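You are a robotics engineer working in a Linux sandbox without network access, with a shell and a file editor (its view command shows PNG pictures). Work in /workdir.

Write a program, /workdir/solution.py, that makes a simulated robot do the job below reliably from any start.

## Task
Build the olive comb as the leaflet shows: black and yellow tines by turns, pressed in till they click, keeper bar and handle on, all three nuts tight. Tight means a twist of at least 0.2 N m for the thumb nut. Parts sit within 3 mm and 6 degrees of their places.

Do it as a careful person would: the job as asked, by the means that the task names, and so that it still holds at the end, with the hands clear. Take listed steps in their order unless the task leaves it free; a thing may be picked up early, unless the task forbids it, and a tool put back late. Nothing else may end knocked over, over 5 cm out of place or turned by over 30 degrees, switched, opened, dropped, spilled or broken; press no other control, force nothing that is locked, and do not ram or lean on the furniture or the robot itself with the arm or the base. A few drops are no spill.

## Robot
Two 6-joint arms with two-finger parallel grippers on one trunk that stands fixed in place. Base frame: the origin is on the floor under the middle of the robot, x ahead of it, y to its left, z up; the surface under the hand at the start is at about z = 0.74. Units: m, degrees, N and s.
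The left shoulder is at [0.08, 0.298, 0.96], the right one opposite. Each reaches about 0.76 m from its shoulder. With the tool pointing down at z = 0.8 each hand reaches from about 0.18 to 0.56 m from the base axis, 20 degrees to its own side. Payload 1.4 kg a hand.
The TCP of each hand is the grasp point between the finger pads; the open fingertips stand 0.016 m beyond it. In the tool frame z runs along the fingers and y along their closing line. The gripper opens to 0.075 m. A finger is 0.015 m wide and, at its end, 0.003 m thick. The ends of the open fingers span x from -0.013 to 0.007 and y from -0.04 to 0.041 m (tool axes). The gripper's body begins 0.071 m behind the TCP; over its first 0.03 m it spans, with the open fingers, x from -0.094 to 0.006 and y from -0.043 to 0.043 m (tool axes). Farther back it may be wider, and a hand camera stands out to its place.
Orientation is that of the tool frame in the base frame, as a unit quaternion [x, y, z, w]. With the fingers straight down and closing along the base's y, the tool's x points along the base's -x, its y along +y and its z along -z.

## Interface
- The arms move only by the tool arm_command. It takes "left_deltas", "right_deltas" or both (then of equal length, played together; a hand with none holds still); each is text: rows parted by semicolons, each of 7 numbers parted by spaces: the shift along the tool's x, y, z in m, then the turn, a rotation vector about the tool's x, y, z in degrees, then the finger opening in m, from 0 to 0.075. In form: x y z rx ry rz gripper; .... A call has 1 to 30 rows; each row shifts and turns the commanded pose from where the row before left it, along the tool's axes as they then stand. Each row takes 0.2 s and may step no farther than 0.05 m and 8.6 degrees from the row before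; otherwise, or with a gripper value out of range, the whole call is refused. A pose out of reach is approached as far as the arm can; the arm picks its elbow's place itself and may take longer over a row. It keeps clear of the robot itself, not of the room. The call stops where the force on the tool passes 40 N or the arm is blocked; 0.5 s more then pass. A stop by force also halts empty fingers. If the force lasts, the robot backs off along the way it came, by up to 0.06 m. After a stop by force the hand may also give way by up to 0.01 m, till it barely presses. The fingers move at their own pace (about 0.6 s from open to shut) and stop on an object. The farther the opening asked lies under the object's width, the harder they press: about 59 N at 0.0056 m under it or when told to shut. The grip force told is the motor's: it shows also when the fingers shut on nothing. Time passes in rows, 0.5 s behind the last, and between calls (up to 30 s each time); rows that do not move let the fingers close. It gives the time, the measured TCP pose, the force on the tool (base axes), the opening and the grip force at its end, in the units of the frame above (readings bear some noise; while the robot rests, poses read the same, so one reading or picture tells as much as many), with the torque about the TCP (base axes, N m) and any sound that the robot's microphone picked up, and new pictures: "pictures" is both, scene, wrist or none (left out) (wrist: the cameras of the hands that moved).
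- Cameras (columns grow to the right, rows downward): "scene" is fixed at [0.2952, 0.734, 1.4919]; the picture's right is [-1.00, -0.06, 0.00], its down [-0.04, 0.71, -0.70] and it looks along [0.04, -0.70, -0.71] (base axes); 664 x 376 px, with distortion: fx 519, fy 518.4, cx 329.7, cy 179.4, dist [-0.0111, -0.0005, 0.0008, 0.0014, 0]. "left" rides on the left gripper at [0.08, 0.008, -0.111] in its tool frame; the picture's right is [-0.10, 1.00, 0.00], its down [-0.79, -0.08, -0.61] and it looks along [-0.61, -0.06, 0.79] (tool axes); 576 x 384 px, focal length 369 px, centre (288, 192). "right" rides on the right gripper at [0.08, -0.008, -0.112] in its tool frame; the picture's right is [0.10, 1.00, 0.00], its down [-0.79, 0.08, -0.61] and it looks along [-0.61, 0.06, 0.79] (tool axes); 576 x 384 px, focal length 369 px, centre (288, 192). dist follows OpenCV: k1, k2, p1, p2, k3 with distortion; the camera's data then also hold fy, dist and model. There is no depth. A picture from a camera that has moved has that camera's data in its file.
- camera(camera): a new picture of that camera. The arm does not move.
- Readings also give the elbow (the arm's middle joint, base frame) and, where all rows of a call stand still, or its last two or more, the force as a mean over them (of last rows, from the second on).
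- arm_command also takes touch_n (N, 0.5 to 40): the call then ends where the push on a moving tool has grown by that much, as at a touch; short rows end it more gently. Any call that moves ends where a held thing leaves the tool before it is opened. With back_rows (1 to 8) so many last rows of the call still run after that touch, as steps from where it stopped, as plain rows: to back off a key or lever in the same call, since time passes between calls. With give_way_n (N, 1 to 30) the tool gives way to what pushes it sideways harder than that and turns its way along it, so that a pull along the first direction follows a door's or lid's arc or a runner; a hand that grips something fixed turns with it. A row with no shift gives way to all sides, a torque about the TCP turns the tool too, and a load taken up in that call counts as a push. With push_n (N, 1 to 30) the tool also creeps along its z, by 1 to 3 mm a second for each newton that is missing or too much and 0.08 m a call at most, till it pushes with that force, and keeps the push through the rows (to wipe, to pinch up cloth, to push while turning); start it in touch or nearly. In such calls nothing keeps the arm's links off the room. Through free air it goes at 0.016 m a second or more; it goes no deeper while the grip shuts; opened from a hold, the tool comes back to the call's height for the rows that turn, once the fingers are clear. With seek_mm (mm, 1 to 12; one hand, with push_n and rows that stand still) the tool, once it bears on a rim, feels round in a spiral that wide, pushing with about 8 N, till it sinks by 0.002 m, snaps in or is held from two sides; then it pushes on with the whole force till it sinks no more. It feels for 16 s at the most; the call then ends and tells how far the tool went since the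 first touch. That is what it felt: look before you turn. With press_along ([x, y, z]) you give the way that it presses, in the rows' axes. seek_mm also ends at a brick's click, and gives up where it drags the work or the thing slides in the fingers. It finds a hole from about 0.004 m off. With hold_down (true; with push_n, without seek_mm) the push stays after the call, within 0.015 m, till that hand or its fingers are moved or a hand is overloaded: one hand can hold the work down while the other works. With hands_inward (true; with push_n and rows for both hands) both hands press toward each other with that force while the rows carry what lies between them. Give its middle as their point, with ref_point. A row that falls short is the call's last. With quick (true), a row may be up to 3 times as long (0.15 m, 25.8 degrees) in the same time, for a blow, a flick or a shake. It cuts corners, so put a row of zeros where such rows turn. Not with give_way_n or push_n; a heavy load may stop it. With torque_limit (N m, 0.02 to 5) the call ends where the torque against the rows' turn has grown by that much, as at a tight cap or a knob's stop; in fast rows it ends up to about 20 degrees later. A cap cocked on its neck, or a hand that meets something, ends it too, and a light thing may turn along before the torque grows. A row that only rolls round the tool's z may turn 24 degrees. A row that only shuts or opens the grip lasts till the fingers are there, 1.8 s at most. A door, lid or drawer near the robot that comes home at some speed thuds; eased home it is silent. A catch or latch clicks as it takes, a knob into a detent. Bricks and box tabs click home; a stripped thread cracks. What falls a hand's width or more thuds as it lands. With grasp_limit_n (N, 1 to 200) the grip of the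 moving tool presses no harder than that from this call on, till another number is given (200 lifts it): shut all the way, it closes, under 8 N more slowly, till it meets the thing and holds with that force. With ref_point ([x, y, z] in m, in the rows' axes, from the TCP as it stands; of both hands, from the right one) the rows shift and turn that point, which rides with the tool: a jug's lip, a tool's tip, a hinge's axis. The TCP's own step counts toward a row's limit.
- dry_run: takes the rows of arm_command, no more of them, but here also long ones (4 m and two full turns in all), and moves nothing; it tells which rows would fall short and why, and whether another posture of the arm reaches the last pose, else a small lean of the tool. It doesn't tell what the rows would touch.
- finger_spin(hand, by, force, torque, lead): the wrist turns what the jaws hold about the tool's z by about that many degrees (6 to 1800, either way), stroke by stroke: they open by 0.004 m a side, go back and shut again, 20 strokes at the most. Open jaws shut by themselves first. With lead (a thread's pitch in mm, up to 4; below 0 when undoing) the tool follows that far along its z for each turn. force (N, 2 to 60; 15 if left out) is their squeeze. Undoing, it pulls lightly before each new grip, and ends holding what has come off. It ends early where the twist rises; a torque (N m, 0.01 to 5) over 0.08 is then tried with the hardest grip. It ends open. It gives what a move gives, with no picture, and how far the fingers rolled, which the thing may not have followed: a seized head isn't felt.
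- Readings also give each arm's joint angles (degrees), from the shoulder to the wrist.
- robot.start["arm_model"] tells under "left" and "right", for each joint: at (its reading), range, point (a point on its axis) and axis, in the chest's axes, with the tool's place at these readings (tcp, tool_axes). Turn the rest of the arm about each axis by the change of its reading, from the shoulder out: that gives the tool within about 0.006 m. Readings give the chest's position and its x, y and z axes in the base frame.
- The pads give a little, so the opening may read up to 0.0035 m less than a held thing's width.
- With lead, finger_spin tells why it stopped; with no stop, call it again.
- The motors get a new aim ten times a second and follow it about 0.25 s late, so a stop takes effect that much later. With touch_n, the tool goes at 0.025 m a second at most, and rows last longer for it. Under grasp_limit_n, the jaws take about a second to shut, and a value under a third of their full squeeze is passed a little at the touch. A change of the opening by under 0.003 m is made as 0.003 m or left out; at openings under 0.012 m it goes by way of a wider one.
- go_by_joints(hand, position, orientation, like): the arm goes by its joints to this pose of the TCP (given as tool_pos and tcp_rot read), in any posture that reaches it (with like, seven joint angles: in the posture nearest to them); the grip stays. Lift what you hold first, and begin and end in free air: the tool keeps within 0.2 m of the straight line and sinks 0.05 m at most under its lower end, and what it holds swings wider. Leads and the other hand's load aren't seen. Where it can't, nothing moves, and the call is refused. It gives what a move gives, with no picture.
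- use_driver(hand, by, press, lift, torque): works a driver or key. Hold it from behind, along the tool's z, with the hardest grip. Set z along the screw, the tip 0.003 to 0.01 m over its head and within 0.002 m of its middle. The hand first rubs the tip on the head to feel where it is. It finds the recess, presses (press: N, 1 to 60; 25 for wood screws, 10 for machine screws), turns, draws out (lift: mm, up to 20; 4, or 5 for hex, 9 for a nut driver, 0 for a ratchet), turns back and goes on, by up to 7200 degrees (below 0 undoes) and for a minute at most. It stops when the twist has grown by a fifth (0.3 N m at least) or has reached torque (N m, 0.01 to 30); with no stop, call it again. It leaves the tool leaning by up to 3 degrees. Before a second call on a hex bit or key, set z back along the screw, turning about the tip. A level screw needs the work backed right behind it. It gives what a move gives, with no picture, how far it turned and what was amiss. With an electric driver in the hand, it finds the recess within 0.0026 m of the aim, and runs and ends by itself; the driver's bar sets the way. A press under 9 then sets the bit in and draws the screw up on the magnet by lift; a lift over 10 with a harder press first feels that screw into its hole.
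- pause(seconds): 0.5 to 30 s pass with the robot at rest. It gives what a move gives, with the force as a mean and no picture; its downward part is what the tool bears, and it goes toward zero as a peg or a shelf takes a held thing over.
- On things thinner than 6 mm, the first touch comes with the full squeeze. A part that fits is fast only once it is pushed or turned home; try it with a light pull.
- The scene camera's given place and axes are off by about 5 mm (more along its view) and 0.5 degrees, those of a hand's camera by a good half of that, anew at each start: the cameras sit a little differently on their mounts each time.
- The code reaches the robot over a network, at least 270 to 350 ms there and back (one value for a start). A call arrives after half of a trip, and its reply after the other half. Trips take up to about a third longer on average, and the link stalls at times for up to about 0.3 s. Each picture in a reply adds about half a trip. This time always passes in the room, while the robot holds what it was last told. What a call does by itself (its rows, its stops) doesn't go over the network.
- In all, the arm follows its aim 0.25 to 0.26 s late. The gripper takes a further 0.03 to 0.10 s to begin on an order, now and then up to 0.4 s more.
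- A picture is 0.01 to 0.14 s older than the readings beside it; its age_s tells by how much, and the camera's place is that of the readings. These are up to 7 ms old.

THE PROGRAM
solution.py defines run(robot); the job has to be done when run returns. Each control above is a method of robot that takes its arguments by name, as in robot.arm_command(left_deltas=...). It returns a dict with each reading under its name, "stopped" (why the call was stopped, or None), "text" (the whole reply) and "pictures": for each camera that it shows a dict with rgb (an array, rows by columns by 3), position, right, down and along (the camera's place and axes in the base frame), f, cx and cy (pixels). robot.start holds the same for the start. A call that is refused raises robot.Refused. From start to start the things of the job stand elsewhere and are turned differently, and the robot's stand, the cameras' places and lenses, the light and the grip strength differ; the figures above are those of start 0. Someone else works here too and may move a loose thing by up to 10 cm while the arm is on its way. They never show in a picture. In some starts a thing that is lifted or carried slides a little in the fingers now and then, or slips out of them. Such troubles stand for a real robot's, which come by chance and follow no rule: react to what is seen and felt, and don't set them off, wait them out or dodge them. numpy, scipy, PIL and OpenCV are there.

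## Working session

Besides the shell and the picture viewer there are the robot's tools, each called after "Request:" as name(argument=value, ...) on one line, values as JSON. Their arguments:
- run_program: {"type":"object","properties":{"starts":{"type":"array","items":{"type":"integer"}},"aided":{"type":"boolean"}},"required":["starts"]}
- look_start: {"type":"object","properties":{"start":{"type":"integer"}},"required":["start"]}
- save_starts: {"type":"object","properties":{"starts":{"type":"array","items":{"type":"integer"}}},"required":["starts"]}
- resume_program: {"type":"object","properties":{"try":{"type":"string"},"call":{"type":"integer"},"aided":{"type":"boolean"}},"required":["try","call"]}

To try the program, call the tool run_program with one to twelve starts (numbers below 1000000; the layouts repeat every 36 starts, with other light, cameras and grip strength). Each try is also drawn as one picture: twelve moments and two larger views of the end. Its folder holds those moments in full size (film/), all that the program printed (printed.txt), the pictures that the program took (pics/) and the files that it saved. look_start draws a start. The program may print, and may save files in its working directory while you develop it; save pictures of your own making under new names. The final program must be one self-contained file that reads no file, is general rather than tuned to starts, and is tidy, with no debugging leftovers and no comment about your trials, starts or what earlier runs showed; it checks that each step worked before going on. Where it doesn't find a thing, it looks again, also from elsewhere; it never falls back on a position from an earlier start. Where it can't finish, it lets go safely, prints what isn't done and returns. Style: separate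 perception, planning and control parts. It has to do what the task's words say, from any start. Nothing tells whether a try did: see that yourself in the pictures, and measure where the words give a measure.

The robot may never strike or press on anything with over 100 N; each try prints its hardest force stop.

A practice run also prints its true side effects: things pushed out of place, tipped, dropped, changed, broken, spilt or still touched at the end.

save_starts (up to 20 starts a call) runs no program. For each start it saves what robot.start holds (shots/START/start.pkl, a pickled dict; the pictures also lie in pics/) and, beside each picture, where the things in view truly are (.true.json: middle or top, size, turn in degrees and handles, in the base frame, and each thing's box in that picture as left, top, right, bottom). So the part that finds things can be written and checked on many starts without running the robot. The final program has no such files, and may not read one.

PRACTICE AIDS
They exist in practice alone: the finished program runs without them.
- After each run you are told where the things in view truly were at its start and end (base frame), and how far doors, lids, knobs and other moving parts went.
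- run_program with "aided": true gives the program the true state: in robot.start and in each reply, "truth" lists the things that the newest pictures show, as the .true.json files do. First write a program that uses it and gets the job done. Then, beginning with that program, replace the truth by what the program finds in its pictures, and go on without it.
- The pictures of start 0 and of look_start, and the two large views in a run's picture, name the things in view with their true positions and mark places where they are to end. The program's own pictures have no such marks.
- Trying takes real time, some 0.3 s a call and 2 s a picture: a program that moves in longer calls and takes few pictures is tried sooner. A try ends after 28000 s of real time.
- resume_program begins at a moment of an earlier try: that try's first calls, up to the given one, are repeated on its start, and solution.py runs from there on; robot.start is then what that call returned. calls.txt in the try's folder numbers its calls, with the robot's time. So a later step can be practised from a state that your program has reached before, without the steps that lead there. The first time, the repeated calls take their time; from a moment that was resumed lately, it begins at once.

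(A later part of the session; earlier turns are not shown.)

```bash
cd /workdir && ls && wc -l src/*.py && cat src/g_job.py
```

```text
build.py
dev
k0.py
mont.py
pics
runs
shots
solution.py
src
src_v0
src_v1
src_v2
src_v3
src_v4
src_v5_holdpart
src_v6
src_v7
src_v8
start0
tab.py
v
   208 src/a_geometry.py
   297 src/b_shapes.py
   672 src/c_perception.py
   171 src/d_planning.py
   456 src/e_grips.py
   204 src/f_control.py
   575 src/g_job.py
  2583 total


# =============================================================================================
# Job: looking for things
# =============================================================================================

SEARCH_SPOTS = np.array(level([(0.3, -0.28), (0.5, -0.45), (0.5, -0.12), (0.3, 0.28), (0.5, 0.4),
                               (0.5, 0.12), (0.3, 0), (0.68, -0.25), (0.3, -0.55)], TABLE_Z))
BACK_OF_TABLE = np.array(level([(0.8, -0.15), (0.8, 0.2)], TABLE_Z + 0.1))


class Lookout:
    """Moves the cameras to find things."""

    def __init__(self, world, arms):
        self.world, self.arms = world, arms

    def survey(self, start):
        """Find all things, and what the cameras and the arms' readings are off by."""
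        world, arms = self.world, self.arms
        world.start_over()
        for side in SIDES:
            over_table = shift(0.35, ARM_BASE[side][1, 3], 0.97) @ leaning(0, 0)
            arms.travel(side, over_table, alone=False)
            world.mount[side] = fit_mount(side, [(arms.view(side), world.gap[side])])
            arms.park(side)
        for name in ("head", "bar", "handle", "rack", *NUTS):
            world.put(name, np.eye(4))
        for colour, slots in RACK_SLOTS.items():
            for tine, slot in zip((t for t in TINES if TINES[t] == colour), slots):
                world.put(tine, slot, spread(0.2, 0.1, 0.5, 0), "rack")
        scenes = [arms.view("scene"), arms.view("scene", start)]
        world.put("head", [*candidates(world, scenes, "head", WORK_AREA), on_table(0.4, 0, 0)][0])
        find_leaflet(world, scenes)
        self.find("head", scenes, "right")
        self.calibrate("right", "head", (50, -50))
        right = self.overviews(SEARCH_SPOTS[:3])
        for name in (*NUTS, "handle", "bar"):
            self.find(name, scenes[:1] + right, "right")
        left = self.overviews(SEARCH_SPOTS[3:5])
        self.find("rack", scenes[:1] + left, "left")
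        self.calibrate("left", "rack", (50, -50))
        self.link_arms()
        if not find_leaflet(world, scenes):
            find_leaflet(world, self.overviews(BACK_OF_TABLE))
        find_table(world, scenes[:1] + right + left)

    def overviews(self, spots):
        return list(filter(None, [self.view_of(spot, 0.42) for spot in spots]))

    def calibrate(self, side, name, rolls):
        """Look at a thing from several sides, which shows what the arm's readings are off by."""
        for roll in rolls:
            self.spot(side, name, self.world.pose(name), 0.3, roll * DEG)

    def link_arms(self):
        """Let the arms look at the head by turns, which ties together what the two of them see."""
        world, head = self.world, self.world.pose("head")
        view = self.view_of(head[:3, 3], 0.3, "left")
        if not (view and recognise(world, view, "head", head, unmoved=True)):
            raise Lost("head")
        self.calibrate("left", "head", [-50])
        view = self.view_of(head[:3, 3], 0.3, "right")
        if not (view and track(world, view, "head")):
            raise Lost("head")

    def view_of(self, point, distance, side=None, roll=0.0):
        """A view of a point from a hand's camera, or None."""
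        side = side or next(filter(self.world.held, SIDES), nearer_side(point))
        tool = viewpoint(self.world, side, point, distance, roll)
        if tool is None:
            return None
        self.arms.travel(side, tool)
        return self.arms.view(side)

    def spot(self, side, name, middle, distance, roll=0.0):
        """A view towards a pose in which a thing was made out, or None."""
        world, view = self.world, self.view_of(middle[:3, 3], distance, side, roll)
        if view and (track(world, view, name) or recognise(world, view, name, world.pose(name))):
            return view
        return None

    def searching_views(self, first):
        yield first
        self.arms.park_idle()
        yield [self.arms.view("scene")]
        for spot in SEARCH_SPOTS:
            yield [self.view_of(spot, 0.4, roll=25 * DEG)]

    def find(self, name, first, side=None):
        """Search for a thing in some first views and then all over, and make sure from near."""
        for views in self.searching_views(first):
            for place in candidates(self.world, filter(None, views), name, WORK_AREA)[:2]:
                near = self.view_of(place[:3, 3], 0.32, side)
                if near and recognise(self.world, near, name, place):
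                    return
        raise Lost(name)

    def find_again(self, name, side=None):
        world, before = self.world, self.world.pose(name)
        view = self.view_of(before[:3, 3], 0.36, side)
        if not (view and (recognise(world, view, name, before) or track(world, view, name))):
            self.find(name, [view], side)

    def review(self, side, point):
        """Make sure that no loose part has been moved from round about a point."""
        view = self.view_of(point, 0.33, side)
        for name in self.world.loose_parts() if view else ():
            if track(self.world, view, name) is False:
                raise Lost(name)

    def glance(self, side, name):
        """Look at a thing, and at what the hand holds, from where the hand is.

        Tells whether the thing showed well.
        """
        view = self.arms.view(side)
        if self.world.held(side):
            track(self.world, view, self.world.held(side))
        before = self.world.pose(name)
        seen = track(self.world, view, name)
        if not seen and stretch(self.world.joints[side]) > 0.1:
            seen = recognise(self.world, view, name, before, unmoved=True) or seen
        if seen is False or displacement(name, before, self.world.pose(name)) > 14 * MM:
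            raise Lost(name)
        return seen

    def make_sure(self, side, name):
        """Glance at a thing; if that leaves doubt, look at it from a better place."""
        before = self.world.pose(name)
        if not self.glance(side, name):
            self.find_again(name, side)
            if displacement(name, before, self.world.pose(name)) > 14 * MM:
                raise Lost(name)

    def sits(self, side, step):
        """Whether a part shows on its seat."""
        for roll in (0, 50 * DEG, -50 * DEG):
            view = self.spot(side, "head", self.world.pose(step.name), 0.24, roll)
            height = view and height_over_seat(self.world, view, step.name, step.seat)
            if height is not None and height < 3 * MM:
                return True
        return False


# =============================================================================================
# Job: handling things
# =============================================================================================

CARRY_Z = TABLE_Z + 15 * MM
POISED_Z = TABLE_Z + 36 * MM     # open fingers are just above the things that lie on the table
HOVER = 5 * MM
FEELING = [shift(radius * MM * np.cos(2.4 * i), radius * MM * np.sin(2.4 * i))
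           for i, radius in enumerate([0, 0, 0, *np.linspace(0.8, 2.6, 9)])]
STIRRING = [shift(radius * MM * np.cos(4.5 * radius), radius * MM * np.sin(4.5 * radius))
            for radius in 4 * np.sqrt(np.linspace(0, 1, 30))]
LIGHT_PUSH = 4


class Hands:
    """Takes things, one at a time, and puts them where they should go."""

    def __init__(self, world, arms, lookout):
        self.world, self.arms, self.lookout = world, arms, lookout
        self.side, self.grip, self.origin = "left", None, None
        self.intent = np.eye(4)     # the tool pose that the last move was for

    @property
    def load(self):
        return self.world.held(self.side)

    @property
    def leading_point(self):
        """The point of the load that has to find its seat, in the tool's frame."""
        return (self.world.place[self.load] @ shift(y=HANDLE_HOLE * (self.load == "handle")))[:3, 3]

    def reach_for(self, side, name, hold, opening, back, alone=True):
        """Bring the open fingers round a thing, guided by the hand's camera."""
        world, arms, base = self.world, self.arms, self.world.parent[name] or name

        def tool():
            return world.pose(name) @ hold

        self.intent = tool()
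        least = TABLE_Z if length(arms.miss(side, world.pose(name))) < 50 * MM else TRAVEL_Z
        arms.travel(side, stand_off(world, side, tool(), back), least, alone)
        self.lookout.make_sure(side, base)
        self.side, arms.opening[side] = side, opening
        if base == name:
            arms.travel(side, raised(world, side, tool(), POISED_Z), TABLE_Z, alone)
            self.lookout.glance(side, name)
            arms.settle(side, raised(world, side, tool(), POISED_Z), 3 * MM)
        arms.travel(side, tool(), TABLE_Z, alone)
        if base not in ("head", *NUTS):     # these show badly from so near
            self.lookout.glance(side, base)
        if length(arms.miss(side, tool()) * [1, 1, 0.7]) > 7 * MM:
            raise Lost(base)
        arms.settle(side, tool(), 1.2 * MM)

    def take(self, name, choice):
        """Grip a thing as planned."""
        world, arms, grips = self.world, self.arms, GRIPS[name]
        side, grip, turned = SIDES[choice[0]], choice[1], grips.turns[choice[2]]
        hold, width, base = grips.tools[grip, 0], grips.widths[grip], world.parent[name] or name
        self.reach_for(side, name, turned @ hold, width + TAKING, 70 * MM)
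        arms.set_fingers(side, 0)
        world.jostle(base, TOUCHED)
        if abs(world.gap[side] - width + MM) > 3 * MM:
            arms.set_fingers(side, width + TAKING)
            raise Lost(base)
        self.grip, self.origin = grip, (world.parent[name], world.place[name])
        world.put(name, world.pose(name) @ turned)
        world.clasp(name, side, hold, GRIPPED)

    def best_turn(self, place, rise):
        """Of the turns that leave the load alike, the one that suits the hand at a place."""
        costs = costs_at(self.world, self.load, place, LEAVING, rise)
        choice = cheapest(costs[SIDES.index(self.side), self.grip])
        if not choice:
            raise Trouble(f"the place of the {self.load} is out of reach")
        return GRIPS[self.load].turns[choice]

    def set_down(self, place):
        """Lay the load on the table."""
        tool = place @ self.best_turn(place, 0.0) @ inverse(self.world.place[self.load])
        self.arms.travel(self.side, shift(z=HOVER) @ tool, CARRY_Z)
        self.arms.glide(self.side, shift(z=-MM) @ tool, 6 * MM, free=False)
        self.let_go(None, place)

    def insert(self, base, seat, rise, enough):
        """Let the load down onto its seat on another thing, feeling round till it sinks enough."""
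        world, arms, side, name = self.world, self.arms, self.side, self.load
        seat = seat @ self.best_turn(world.pose(base) @ seat, rise)

        def tool(height):
            return shift(z=height) @ world.pose(base) @ seat @ inverse(world.place[name])

        def sink(aside):
            """Lower the load till it meets something; returns how far above its seat that is."""
            for height in [*np.arange(rise - 10 * MM, 8 * MM, -22 * MM), -MM]:
                if arms.miss(side, tool(0))[2] > height:
                    arms.glide(side, aside @ tool(height), 6 * MM, free=False)
                if arms.miss(side, tool(0))[2] > height + 5 * MM:
                    break
            return arms.miss(side, tool(0))[2]

        self.intent = tool(0)
        for count, aside in enumerate(FEELING):
            if count % 4 == 0:
                offsets = (25 * MM, 45 * MM) if name == "bar" else (55 * MM, 0)
                arms.travel(side, stand_off(world, side, tool(rise + HOVER), *offsets), CARRY_Z)
                self.lookout.make_sure(side, base)
                arms.travel(side, tool(rise + HOVER), CARRY_Z)
                arms.settle(side, tool(rise + HOVER), 2 * MM, self.leading_point)
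            self.lookout.glance(side, base)
            arms.settle(side, aside @ tool(rise + HOVER), 0.8 * MM, self.leading_point)
            above = sink(aside)
            if above > enough and name == "handle":
                arms.bear_down(side, STIRRING @ tool(above), world.pose(side)[:3, 3], LIGHT_PUSH)
                world.jostle(base, 2 * TOUCHED)
                above = sink(aside)
            if above < enough:
                return
            world.jostle(base, TOUCHED / 2)
            arms.glide(side, aside @ tool(rise + HOVER))
        raise Trouble(f"the {name} does not go onto its seat")

    def let_go(self, base, place):
        """Open the fingers, and note where the load now is."""
        world, name = self.world, self.load
        world.put(name, place, SEATED if base else np.zeros(6), base)
        world.jostle(base or name, TOUCHED if base else NUDGED)
        self.arms.set_fingers(self.side, GRIPS[name].widths[self.grip] + LEAVING)

    def put_back(self):
        base, place = self.origin
        if base:
            self.insert(base, place, TINE_PEG, 5 * MM)
            self.let_go(base, place)
        else:
            self.set_down(place)

    def move(self, name, place):
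        """Take a thing to another place on the table."""
        choice = plan_grip(self.world, name, place)
        if not choice:
            raise Trouble(f"the {name} cannot be moved")
        self.lookout.review(SIDES[choice[0]], place[:3, 3])
        self.take(name, choice)
        self.set_down(place)
        self.lookout.find_again(name, self.side)

    def slide(self, name, side, hold, opening, way):
        """Touch a thing, and take it along the table."""
        world, arms = self.world, self.arms
        self.reach_for(side, name, shift(z=HOVER) @ hold, opening, 50 * MM)
        start = world.pose(name)
        tools = between(start, way @ start, np.linspace(-0.35, 1.2, 20).clip(0, 1)) @ hold
        push = LIGHT_PUSH * (name in NUTS) * ramp(np.arange(len(tools)), -1, 2)
        arms.glide(side, tools[0], free=False)
        arms.bear_down(side, tools, start[:3, 3], push)
        arms.glide(side, shift(z=HOVER) @ tools[-1])
        world.place[name] = way @ start
        world.jostle(name, NUDGED)
        self.lookout.find_again(name, side)

    def bring_within_reach(self, name):
        """If no hand can grip a loose part well, slide it, or take away what lies before it."""
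        for reserve in (AMPLE, SCANT, SCANT, SCANT):
            if can_take(self.world, name, reserve):
                break
            if sliding := plan_slide(self.world, name, reserve):
                self.slide(name, *sliding)
            elif reserve == SCANT and (clearing := plan_clearing(self.world, name)):
                self.move(*clearing)


# =============================================================================================
# Job: turning a nut
# =============================================================================================

THREAD = 6.5 * MM       # a nut rests on its stud this far above its seat, till it is turned
SNUG = 0.15             # N m by which the twist grows when a nut has come down
TIGHT = 0.32            # N m as they are read, which is with the wrist's friction
WRING = 30 * DEG
WRINGS = 4              # in the first ones, much of the twist is mere rubbing
HOLD_DOWN = 8           # N with which the fingertips keep the clamped part down
EASING_IN = np.array([1 / 3, 2 / 3, 1, 1])
ASTRIDE = 14 * MM       # fingers this wide apart rest on the bar on both sides of a stud


class NutRunner:
    """Runs a nut down its stud, stroke by stroke, and tightens it."""

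    def __init__(self, hands, step):
        self.world, self.arms, self.hands, self.step = hands.world, hands.arms, hands, step
        self.side = self.hold = self.span = self.post = self.steadying = None
        self.twists = []        # what the nut has borne since it became snug

    @property
    def nut(self):
        return self.world.pose(self.step.name)

    @property
    def height(self):
        return self.world.place[self.step.name][2, 3] - self.step.seat[2, 3]

    def tools(self, angles):
        return np.array([self.nut @ turn(z=-angle) @ self.hold for angle in angles])

    def bear(self, angles, forces, **options):
        return self.arms.bear_down(self.side, self.tools(angles), self.nut[:3, 3], forces, **options)

    @contextlib.contextmanager
    def steadied(self):
        """Choose the hand that is to turn, and have the other hold an end of the comb meanwhile.

        It holds the nut there, too lightly to undo it, or else it presses on the bar.
        """
        world, arms, plan = self.world, self.arms, plan_post(self.world, self.step)
        if not plan:
            raise Trouble(f"the head cannot be held for the {self.step.name}")
        self.side, other, hold = plan[0], OTHER[plan[0]], inverse(world.pose("head")) @ plan[1]
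        self.hands.reach_for(other, "head", hold, NUT_WIDTH + TAKING, 70 * MM)
        arms.set_fingers(other, ASTRIDE, 25)
        on_bar = world.gap[other] < ASTRIDE + 5 * MM
        self.post = shift(z=-HOVER * on_bar) @ world.pose("head") @ hold
        self.steadying = 12 if on_bar else LIGHT_PUSH
        try:
            yield
        finally:
            if not on_bar:
                arms.set_fingers(other, NUT_WIDTH + LEAVING)

    def aim(self):
        """Keep the comb down with one hand, and put the other's open fingers round the nut."""
        arms, name, other = self.arms, self.step.name, OTHER[self.side]
        arms.bear_down(other, [self.post] * 4, self.post[:3, 3], self.steadying * EASING_IN)
        if length(arms.miss(other, self.post)) > 14 * MM:
            raise Lost("head")
        plan = plan_stroke(self.world, self.step, self.side, self.post)
        if not plan:
            raise Trouble(f"the {name} cannot be turned where it is")
        self.hold, self.span = plan
        self.hands.reach_for(self.side, name, self.hold, NUT_WIDTH + LEAVING, 55 * MM, alone=False)

    def grip(self, squeeze):
        self.arms.set_fingers(self.side, 0, squeeze)
        if abs(self.world.gap[self.side] - NUT_WIDTH + MM) > 3 * MM:
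            self.arms.set_fingers(self.side, NUT_WIDTH + LEAVING)
            raise Lost("head")

    def angle(self):
        return -yaw_of(inverse(self.nut) @ self.world.pose(self.side) @ inverse(self.hold))

    def release(self, drift, start=0.0):
        """Let go of the nut, and note how far it has gone down and the head may have turned."""
        world, name = self.world, self.step.name
        sunk = min(PITCH * (self.angle() - start) / (2 * np.pi), self.height)
        self.arms.set_fingers(self.side, NUT_WIDTH + LEAVING)
        world.place[name] = shift(z=-sunk) @ world.place[name]
        world.loosen_about("head", self.nut, spread(1.5, 0, 0, drift))

    def stroke(self):
        """Grip the nut, turn it and let it go. Tells whether it became snug."""
        self.grip(FULL_GRIP if self.height < 1.4 * PITCH else 15)
        free = self.bear(np.arange(self.span, DEG, -15 * DEG)[::-1], 0, torque_limit=SNUG)
        snug = "torque" in (self.arms.reply["stopped"] or "")
        self.release(0.6 if free else 3)
        if not free and not snug:
            raise Trouble(f"the {self.side} arm was stopped as it turned the {self.step.name}")
        return snug

    def run_down(self):
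        turned = 0.0
        for strokes in itertools.count():
            if strokes % 4 == 0:
                self.aim()
            else:
                self.roll(self.span, 0)
            if self.stroke():
                return
            turned += self.span
            if turned / (2 * np.pi) > 1.6 * THREAD / PITCH:
                raise Trouble(f"the {self.step.name} does not take the thread")

    def roll(self, start, end):
        """Turn the open fingers round the nut."""
        angles = np.linspace(start, end, round(abs(end - start) / (15 * DEG)) + 1)[1:]
        if len(angles):
            path = self.world.joints_for(self.side, self.tools(angles))[0]
            self.arms.follow(self.side, path, quick=True)

    def wring(self):
        """Turn the snug nut on with the hardest grip. Returns the twist that it bears.

        The fingertips press the clamped part down, so that the nut does not rub on it.
        """
        self.aim()
        start = max(np.arange(0, self.span - WRING + DEG, 15 * DEG),
                    key=lambda angle: abs((turn(z=-angle - 5 * DEG) @ self.hold)[0, 1]))
        self.roll(0, start)
        self.arms.set_fingers(self.side, NUT_WIDTH + 2 * MM)
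        self.hold = shift(z=-4 * MM) @ self.hold
        self.bear([start] * 4, HOLD_DOWN * EASING_IN)
        self.grip(FULL_GRIP)
        self.bear(start + WRING * ramp(np.arange(28), -1, 24), HOLD_DOWN)
        twist = self.arms.twist(self.side, self.nut[:3, 3])
        self.bear([self.angle() - DEG] * 3, np.linspace(HOLD_DOWN, 0, 3))
        self.release(4, start)
        return twist

    def tighten(self):
        with self.steadied():
            for _ in range(WRINGS + 5):
                if len(self.twists) >= WRINGS and self.twists[-1] >= TIGHT:
                    return
                if not self.twists:
                    self.run_down()
                twist = self.wring()
                self.twists = [*self.twists, twist] if twist > SNUG else []
        raise Trouble(f"the {self.step.name} does not get tight")


# =============================================================================================
# Job: the steps
# =============================================================================================

SURVEYS, TRIES = 3, 12


class Job:
    def __init__(self, robot):
        self.start = robot.start
        self.world = World(robot.start["pictures"]["scene"])
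        self.arms = Arms(robot, self.world)
        self.lookout = Lookout(self.world, self.arms)
        self.hands = Hands(self.world, self.arms, self.lookout)
        self.steps, self.runners = [], {}
        self.arranged = 0       # the number of next steps for which the things are well placed

    def build(self):
        self.look_round()
        while self.steps:
            self.persist(self.steps[0])
            self.steps.pop(0)

    def look_round(self):
        for _ in range(SURVEYS):
            try:
                self.lookout.survey(self.start)
                self.steps = leaflet_steps(self.world)
                return
            except Trouble as new:
                trouble = new
        raise trouble

    def persist(self, step):
        """Do a step; after trouble, set right what can be set right and go on with it."""
        trouble = None
        for _ in range(TRIES):
            try:
                if isinstance(trouble, Lost):
                    self.lookout.find_again(trouble.name)
                elif trouble:
                    self.stand_back()
                return self.do(step)
            except Trouble as new:
                trouble, self.arranged = new, 0
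                self.world.mishaps.append(self.hands.intent)
        raise trouble

    def arrange(self):
        for name in self.world.loose_parts():
            self.hands.bring_within_reach(name)
        moves, served = plan_arrangement(self.world, self.steps)
        for name, place in moves:
            self.hands.move(name, place)
        self.arranged = served

    def do(self, step):
        if self.arranged <= 0 and not self.hands.load:
            self.arrange()
        if self.world.parent[step.name] != "head":
            self.fit(step)
        if step.name in NUTS:
            self.runners.setdefault(step, NutRunner(self.hands, step)).tighten()
            self.arranged = 0       # the head has crept while the nut was turned
        if step.name not in TINES and not self.lookout.sits(self.hands.side, step):
            raise Trouble(f"the {step.name} does not sit on its seat")
        self.arranged -= 1

    def fit(self, step):
        world, arms, hands, name = self.world, self.arms, self.hands, step.name
        if hands.load not in (None, name):
            hands.put_back()
        if not hands.load:
            choice = plan_grip(world, name, world.pose("head") @ step.seat, step.rise)
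            if not choice:
                raise Trouble(f"the {name} or its seat is out of reach")
            hands.take(name, choice)
        clicks = arms.clicks
        hands.insert("head", step.seat, step.rise, step.enough)
        for force in (22, 29, 36) if name in TINES else ():
            if arms.clicks == clicks:
                arms.press(hands.side, world.pose(name)[:3, 3], force)
        if name in TINES and arms.clicks == clicks:
            raise Trouble(f"the {name} does not click")
        hands.let_go("head", shift(z=THREAD * (name in NUTS)) @ step.seat)

    def stand_back(self):
        """Put back what is held, and take the empty hands clear."""
        with contextlib.suppress(Trouble):
            if self.hands.load:
                self.hands.put_back()
        self.arms.park_idle()

    def withdraw(self):
        """Stand back; what cannot be put back is laid down where it is."""
        self.stand_back()
        with contextlib.suppress(Trouble):
            if self.hands.load:
                self.arms.touch_down(self.hands.side)
                self.hands.let_go(None, self.world.pose(self.hands.load))
        self.arms.park_idle()


def run(robot):
    job = Job(robot)
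    try:
        job.build()
    except (Trouble, robot.Refused) as trouble:
        undone = ", ".join(dict.fromkeys(step.name for step in job.steps)) or "the whole comb"
        print(f"Stopped because {trouble}. Not done: {undone}.")
    job.withdraw()
```

```bash
cd /workdir && cat src/f_control.py src/d_planning.py
```

```text
# =============================================================================================
# Control
# =============================================================================================

STIFFNESS = np.array([80, 80, 80, 40, 10, 10.0])    # N m per radian that a joint is off its aim
FULL_GRIP = 200


class Lead:
    """Learns how far each joint's aim has to be ahead of the posture that is wanted: by a bias that
    wanders, and by the joint's friction, the way that it last moved."""

    def __init__(self):
        self.way = np.zeros(6)
        self.terms = np.tile([0.0, 1.0], (6, 1))
        self.covariance = np.tile(np.diag([0.5 * DEG, 0.5])**2, (6, 1, 1))

    def factors(self, joints):
        friction = np.array([0.12, 0.05 + 0.035 * abs(sag_loads(joints)[0]), 0.15, 0.1, 0.15, 0.2])
        return np.c_[np.ones(6), self.way * friction * DEG]

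    def aims(self, now, path):
        out = []
        for joints in path:
            moving = abs(joints - now) > 0.04 * DEG
            self.way = np.where(moving, np.sign(joints - now), self.way)
            now = np.where(moving, joints, now)
            out.append(joints + (self.terms * self.factors(joints)).sum(1))
        return out

    def doubt(self, angle):
        self.covariance[:, 0, 0] += angle**2

    def start_over(self):
        self.terms[:, 0] = 0
        self.doubt(0.5 * DEG)

    def learn(self, wanted, reached):
        factors = self.factors(wanted)
        shared = np.einsum("nij,nj->ni", self.covariance, factors)
        gain = shared / ((shared * factors).sum(1, keepdims=True) + (0.08 * DEG)**2)
        self.covariance -= gain[:, :, None] * shared[:, None]
        self.terms = np.clip(self.terms + gain * np.clip(wanted - reached, -DEG, DEG)[:, None],
                             [-3 * DEG, 0], [3 * DEG, 3])


def rows_through(aims, quick):
    """The shifts and turns that lead from aim to aim, none of them longer than a row may be."""
    rows = []
    for start, end in itertools.pairwise(link_frames(joints)[-1] for joints in aims):
        step = inverse(start) @ end
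        size = max(length(step[:3, 3]) / 0.049, length(rotation_vector(step)) / (8.55 * DEG))
        tools = between(start, end, np.linspace(0, 1, int(size / (3 if quick else 1)) + 2))
        steps = inverse(tools[:-1]) @ tools[1:]
        rows += list(np.c_[steps[:, :3, 3], rotation_vector(steps) / DEG])
    return rows


class Arms:
    """Turns joint paths into rows, and hands the readings on to the world."""

    def __init__(self, robot, world):
        self.robot, self.world = robot, world
        self.reply = None
        self.take_readings(robot.start)
        self.aim = dict(world.joints)
        self.lead = {side: Lead() for side in SIDES}
        self.opening = dict.fromkeys(SIDES, OPEN)
        self.clicks = 0

    def take_readings(self, reply):
        self.reply = reply
        for side in SIDES:
            angles = np.delete(reply[f"{side}_joint angles"], 2)
            coarse = link_frames((angles - READING_ZEROS) * READING_SIGNS[side] * DEG)[-1]
            rotation = Rotation.from_quat(reply[f"{side}_tcp_rot"]).as_matrix() + coarse[:3, :3]
            tool = from_axes(rotation.T, reply[f"{side}_tool_pos"])
            self.world.read_arm(side, solve_joints(inverse(ARM_BASE[side]) @ tool)[0],
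                                reply[f"{side}_finger_gap"])

    def view(self, camera, reply=None):
        view = View(camera, (reply or self.robot.camera(camera=camera))["pictures"][camera])
        if camera in SIDES:
            mount, load = self.world.mount[camera], self.world.held(camera)
            view.hide_fingers(mount, self.world.gap[camera])
            if load:
                view.cover(SHAPES[load], inverse(mount) @ self.world.place[load])
        view.classify(self.world.eye(camera))
        return view

    def play(self, side, aims, **options):
        """Send an arm through these aims. Tells whether nothing stopped it."""
        rows = rows_through([self.aim[side], *aims], options.get("quick"))
        for first in range(0, len(rows), 30):
            text = "; ".join(" ".join(f"{value:.6f}" for value in (*row, self.opening[side]))
                             for row in rows[first:first + 30])
            self.take_readings(self.robot.arm_command(**{f"{side}_deltas": text}, **options))
            self.clicks += any(sound in self.reply["text"] for sound in ("snap", "click"))
            if self.reply["stopped"] or "out of reach" in self.reply["text"]:
                for halted in SIDES if self.reply["stopped"] else [side]:
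                    self.aim[halted] = self.world.joints[halted]
                    self.lead[halted].start_over()
                self.mind_load(side)
                return False
        self.aim[side] = aims[-1]
        self.mind_load(side)
        return True

    def mind_load(self, side):
        name = self.world.held(side)
        if name and self.world.gap[side] < 0.5 * GRIPS[name].widths.min():
            x, y, _ = self.world.pose(name)[:3, 3]
            self.world.put(name, on_table(x, y, 0) @ LYING[name])
            raise Lost(name)

    def follow(self, side, path, free=True, **options):
        """Play a path. If it ends in free air, learn from the miss."""
        start, lead = self.world.joints[side], self.lead[side]
        lead.doubt((0.06 + 0.4 * length(path[-1] - start)) * DEG)
        arrived = self.play(side, lead.aims(start, path), **options)
        if arrived and free:
            lead.learn(path[-1], self.world.joints[side])
        return arrived

    def check(self, side, goal):
        lowest = apply(goal, self.world.shape(side).corners)[:, 2].min()
        if lowest < TABLE_Z - 6 * MM or not in_reach(self.world, side, goal, 0):
            raise Trouble(f"the {side} arm cannot go where it should")

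    def park(self, side):
        if length(self.world.pose(side)[:3, 3] - parking(side)[:3, 3]) > 60 * MM:
            self.travel(side, parking(side), alone=False)

    def park_idle(self):
        """Park the arms that hold nothing; one of them may have to make room for the other."""
        for side in itertools.filterfalse(self.world.held, 2 * SIDES):
            with contextlib.suppress(Trouble):
                self.park(side)

    def travel(self, side, goal, least=TRAVEL_Z, alone=True):
        """Go over the things to a pose, no lower than a height, with the other arm out of the way."""
        self.check(side, goal)
        if alone:
            self.park(OTHER[side])
        path = [self.world.joints[side]]
        for leg, stride in zip(travel_path(self.world, side, goal, least), (24, 38, 16)):
            if abs(leg[-1] - path[-1]).max() > 0.02 * DEG:
                path += list(paced(np.vstack([path[-1], leg]), stride * MM))
        if not self.follow(side, path[1:] or path):
            raise Trouble(f"the {side} arm was stopped on its way")

    def glide(self, side, goal, stride=8 * MM, **options):
        """Move the tool in a straight line."""
        self.check(side, goal)
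        path = straight_path(self.world, side, self.world.pose(side), goal)
        return self.follow(side, paced(np.vstack([self.world.joints[side], path]), stride), **options)

    def miss(self, side, goal, point=np.zeros(3)):
        """How far a point that rides with the tool is from where it would be at a goal."""
        return (apply(self.world.pose(side), point[None]) - apply(goal, point[None]))[0]

    def settle(self, side, goal, within, point=np.zeros(3)):
        """Bring the tool to a pose, till a point that rides with it is where it should be."""
        for _ in range(5):
            if length(self.miss(side, goal, point) * [1, 1, 0.4]) < within:
                break
            self.glide(side, goal)

    def touch_down(self, side):
        """Let the tool sink till it, or what it holds, meets something."""
        tool = self.world.pose(side)
        self.glide(side, shift(z=TABLE_Z + 22 * MM - tool[2, 3]) @ tool, free=False, touch_n=6)

    def set_fingers(self, side, opening, squeeze=FULL_GRIP):
        self.opening[side] = opening
        self.lead[side].doubt(0.2 * DEG)        # the load may change
        self.play(side, [self.aim[side]] * 2, grasp_limit_n=squeeze)

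    def leverage(self, side, joints, point):
        """How far the aim has to be ahead for each newton of a push down at a point."""
        twists, down = joint_twists(self.world.arm_frames(side, joints)), np.array([0, 0, -1.0])
        return twists.T @ np.r_[down, np.cross(point, down)] / STIFFNESS

    def press(self, side, point, force):
        """Push straight down at a point and ease off again."""
        ahead = force * self.leverage(side, self.world.joints[side], point)
        shares = (0.15, 0.3, 0.45, 0.6, 0.75, 0.9, 1, 1, 1, 0.75, 0.5, 0.25, 0.1, 0)
        self.play(side, [self.aim[side] + share * ahead for share in shares])

    def bear_down(self, side, tools, point, forces, **options):
        """Go through tool poses, and push down at a point with one force, or one for each."""
        path = self.world.joints_for(side, np.array(tools))[0]
        forces = np.broadcast_to(forces, len(path))
        aims = self.lead[side].aims(self.world.joints[side], path)
        return self.play(side, [aim + force * self.leverage(side, joints, point)
                                for aim, joints, force in zip(aims, path, forces)], **options)

    def twist(self, side, point):
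        """The torque (N m) that the hand puts on what it holds, clockwise round a point."""
        lever = self.world.pose(side)[:3, 3] - point
        return (self.reply[f"{side}_ft_torque"]
                + np.cross(lever, self.reply[f"{side}_contact_force"]))[2]


# =============================================================================================
# Planning: reach, room and paths
# =============================================================================================

OPEN = 75 * MM
TRAVEL_Z = TABLE_Z + 130 * MM   # only the leaflet stands higher
LIFT = 20 * MM                  # a way between things begins and ends straight up by this much
PLINTH = np.array([0.182, 0.43, 0.867])     # the upper front corners of what the arms stand on
BULK = np.array([[-17, 0, -9], [-38, 0, -73], [80, 0, -115]]) * MM      # fingers, body, camera
OFF_PLINTH = np.array([44, 73, 23]) * MM
OFF_SHOULDER = np.array([150, 150, 110]) * MM
WRIST = [(3, -2, -8, 52), (3, 73, -75, 38),                 # balls: link, x, z and radius (mm)
         (6, -46, -160, 37), (6, -70, -75, 55), (6, 80, -125, 24)]
SCANT, AMPLE = 4 * MM, 26 * MM  # reserves of reach; a stretched arm strays from its readings
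DETOURS = np.array(sorted(grid(range(-120, 121, 3), range(-30, 31, 2)),
                          key=lambda detour: np.hypot(detour[0], 8 * detour[1]))) * [MM, DEG]


def bearing(side, point):
    """The heading from an arm's base to a point."""
    return np.arctan2(point[1] - ARM_BASE[side][1, 3], point[0] - ARM_BASE[side][0, 3])


def nearer_side(point):
    return min(SIDES, key=lambda side: length(point[:2] - ARM_BASE[side][:2, 3]))


def body_room(side, joints):
    """How much nearer to the robot's own body the hand may come in these postures."""
    spots = apply(ARM_BASE[side] @ link_frames(joints)[-1], BULK)
    return np.minimum(length((abs(spots) - PLINTH).clip(0)) - OFF_PLINTH,
                      length(spots[..., :2] - ARM_BASE[side][:2, 3]) - OFF_SHOULDER).min(-1)


def wrist_room(world, tools):
    """How far apart, seen from above, the robot takes its wrists to be at each side's tool poses."""
    def balls(side):
        frames = ARM_BASE[side] @ link_frames(world.joints_for(side, tools[side])[0])
        return [(frames[link][..., :2, :] @ [x * MM, 0, z * MM, 1], radius * MM)
                for link, x, z, radius in WRIST]

    return np.min([length(middle - other) - radius - other_radius
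                   for (middle, radius), (other, other_radius) in grid(*map(balls, SIDES))], 0)


def effort(world, side, tools, reserve):
    """How awkward tool poses are for an arm; infinite within a reserve of its limits."""
    joints, spare = map(np.array, world.joints_for(side, tools))
    near = (spare > 0) & (tools[..., 0, 3] < 0.42)
    spare[near] = np.minimum(spare[near], 2 * body_room(side, joints[near]))
    to_stops = np.minimum(joints - JOINT_LOW, JOINT_HIGH - joints).min(-1)
    possible = (spare > reserve) & (to_stops / DEG > np.minimum(reserve / MM, 6))
    cost = (5 * ramp(spare, 45 * MM, 0)**2 + 0.3 * (joints[..., 4] / (30 * DEG))**2
            + 0.2 * (joints[..., 5] / (60 * DEG))**2)
    for mishap in world.mishaps:
        cost = cost + 3 * np.exp(-(((tools - mishap) * [1.5, 1.5, 1.5, 25])**2).sum((-1, -2)))
    return np.where(possible, cost, np.inf)


def in_reach(world, side, tools, reserve):
    return np.isfinite(effort(world, side, tools, reserve))


def obstacles(world, without=()):
    """Points on all the things but these."""
    return np.vstack([apply(world.pose(name), SHAPES[name].cloud) for name in world.things()
                      if name not in without] + [np.zeros((1, 3))])


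def room(shape, frame, points, enough=15 * MM):
    """How far a shape at this pose keeps from these points, up to what is enough."""
    local = apply(inverse(frame), points)
    near = (local > shape.corners.min(0) - enough) & (local < shape.corners.max(0) + enough)
    return shape.distance(local[near.all(1)]).min(initial=enough)


def is_clear(world, side, tools, margin=12 * MM):
    """Whether a hand and its load keep away from all other things at all these tool poses."""
    bodies = [(world.shape(name), world.relative(name, side)) for name in world.family(side)]
    points = obstacles(world, world.family(side))
    return all(room(shape, tool @ place, points, margin) >= margin
               for tool in tools for shape, place in bodies)


def raised(world, side, tool, height):
    """The tool pose lifted till hand and load are above a height, and drawn in or tilted by as
    little as brings it within reach."""
    bulk = np.vstack([apply(world.relative(name, side), world.shape(name).corners)
                      for name in world.family(side)])
    height = max(height, apply(tool, bulk)[:, 2].min())
    inward = unit((ARM_BASE[side] - tool)[:3, 3] * [1, 1, 0])
    for drawn, tilt in (DETOURS[:1].T, DETOURS.T):
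        tools = np.tile(tool, (len(drawn), 1, 1))
        tilts = Rotation.from_rotvec(np.outer(tilt, np.cross(inward, [0, 0, 1])))
        tools[:, :3, :3] = tilts.as_matrix() @ tool[:3, :3]
        tools[:, :3, 3] += np.outer(drawn, inward)
        tools[:, 2, 3] = height - (tools[:, 2, :3] @ bulk.T).min(1)
        possible = in_reach(world, side, tools, 0.8 * SCANT)
        if possible.any():
            break
    return tools[possible.argmax()]


def straight_path(world, side, start, goal):
    """The joint readings along a straight way, without those at its start."""
    way = max(length(goal[:3, 3] - start[:3, 3]),
              0.15 * length(rotation_vector(inverse(start) @ goal)))
    shares = np.linspace(0, 1, int(way / (4 * MM)) + 2)[1:]
    return world.joints_for(side, between(start, goal, shares))[0]


def travel_path(world, side, goal, least):
    """The joint readings along three legs: up, across at the lowest clear height, and down."""
    def climb(tool, height):
        top = raised(world, side, tool, height)[2, 3] - tool[2, 3]
        top = max(top, 0 if is_clear(world, side, [tool]) else LIFT)
        return [raised(world, side, shift(z=z) @ tool, 0) for z in np.linspace(0, top, 8)]

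    for height in np.arange(least, TRAVEL_Z + 70 * MM, 20 * MM):
        up, down = climb(world.pose(side), height), climb(goal, height)[::-1]
        ends = world.joints_for(side, np.array([up[-1], down[0]]))[0]
        count = int(abs(ends[1] - ends[0]).max() / (3 * DEG)) + 3
        across = [raised(world, side, world.arm_frames(side, joints)[-1], height)
                  for joints in np.linspace(*ends, count)]
        if is_clear(world, side, across, np.interp(count, [5, 12], [12 * MM, 24 * MM])):
            break
    return [world.joints_for(side, np.array(leg))[0].clip(JOINT_LOW, JOINT_HIGH)
            for leg in (up[1:], across, [*down[:-1], goal])]


def paced(path, stride):
    """Postures along a path, at most a stride of the tool apart, easing in and out."""
    tools = np.array([link_frames(joints)[-1] for joints in path])
    steps = inverse(tools[:-1]) @ tools[1:]
    passed = np.r_[0, np.cumsum(np.maximum(length(steps[:, :3, 3]),
                                           0.3 * length(rotation_vector(steps))) + 1e-9)]
    for count in itertools.count(1):
        rank = np.arange(count)
        strides = stride * np.minimum(1, np.minimum(0.3 * (rank + 1), 0.1 * (count - rank)**1.5))
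        if strides.sum() >= passed[-1]:
            marks = np.cumsum(strides) * passed[-1] / strides.sum()
            return np.transpose([np.interp(marks, passed, column) for column in path.T])


def viewpoint(world, side, point, distance, roll=0.0):
    """A tool pose from which the hand's camera sees a point past the fingers, or None."""
    for farther, lean in itertools.product((0, 0.05, 0.1, 0.16, 0.24), (0, 12, -12, 24, 36, -24)):
        sight = CAMERA_MOUNT[side] @ shift(*(unit(np.array([0, -0.3, 1])) * (distance + farther)))
        tool = (shift(*point) @ leaning(bearing(side, point) + roll, lean * DEG)
                @ shift(*-sight[:3, 3]))
        if (tool[2, 3] > TRAVEL_Z + 20 * MM and in_reach(world, side, tool, 36 * MM)
                and is_clear(world, side, [tool], 30 * MM)):
            return raised(world, side, tool, TRAVEL_Z)
    return None


def stand_off(world, side, tool, back, aside=0.0):
    """A clear tool pose short of this one, from which the camera sees where the tool will go."""
    towards_base = np.sign((ARM_BASE[side][:3, 3] - tool[:3, 3]) @ tool[:3, 1])
    for distance in np.arange(back, 0.2, 15 * MM):
        off = raised(world, side, tool @ shift(y=aside * towards_base, z=-distance), 0)
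        if is_clear(world, side, [off]):
            break
    return off


def parking(side):
    outward = np.sign(ARM_BASE[side][1, 3])
    return shift(0.2, outward * 0.5, 1.0) @ leaning(outward * 55 * DEG, 0)
```

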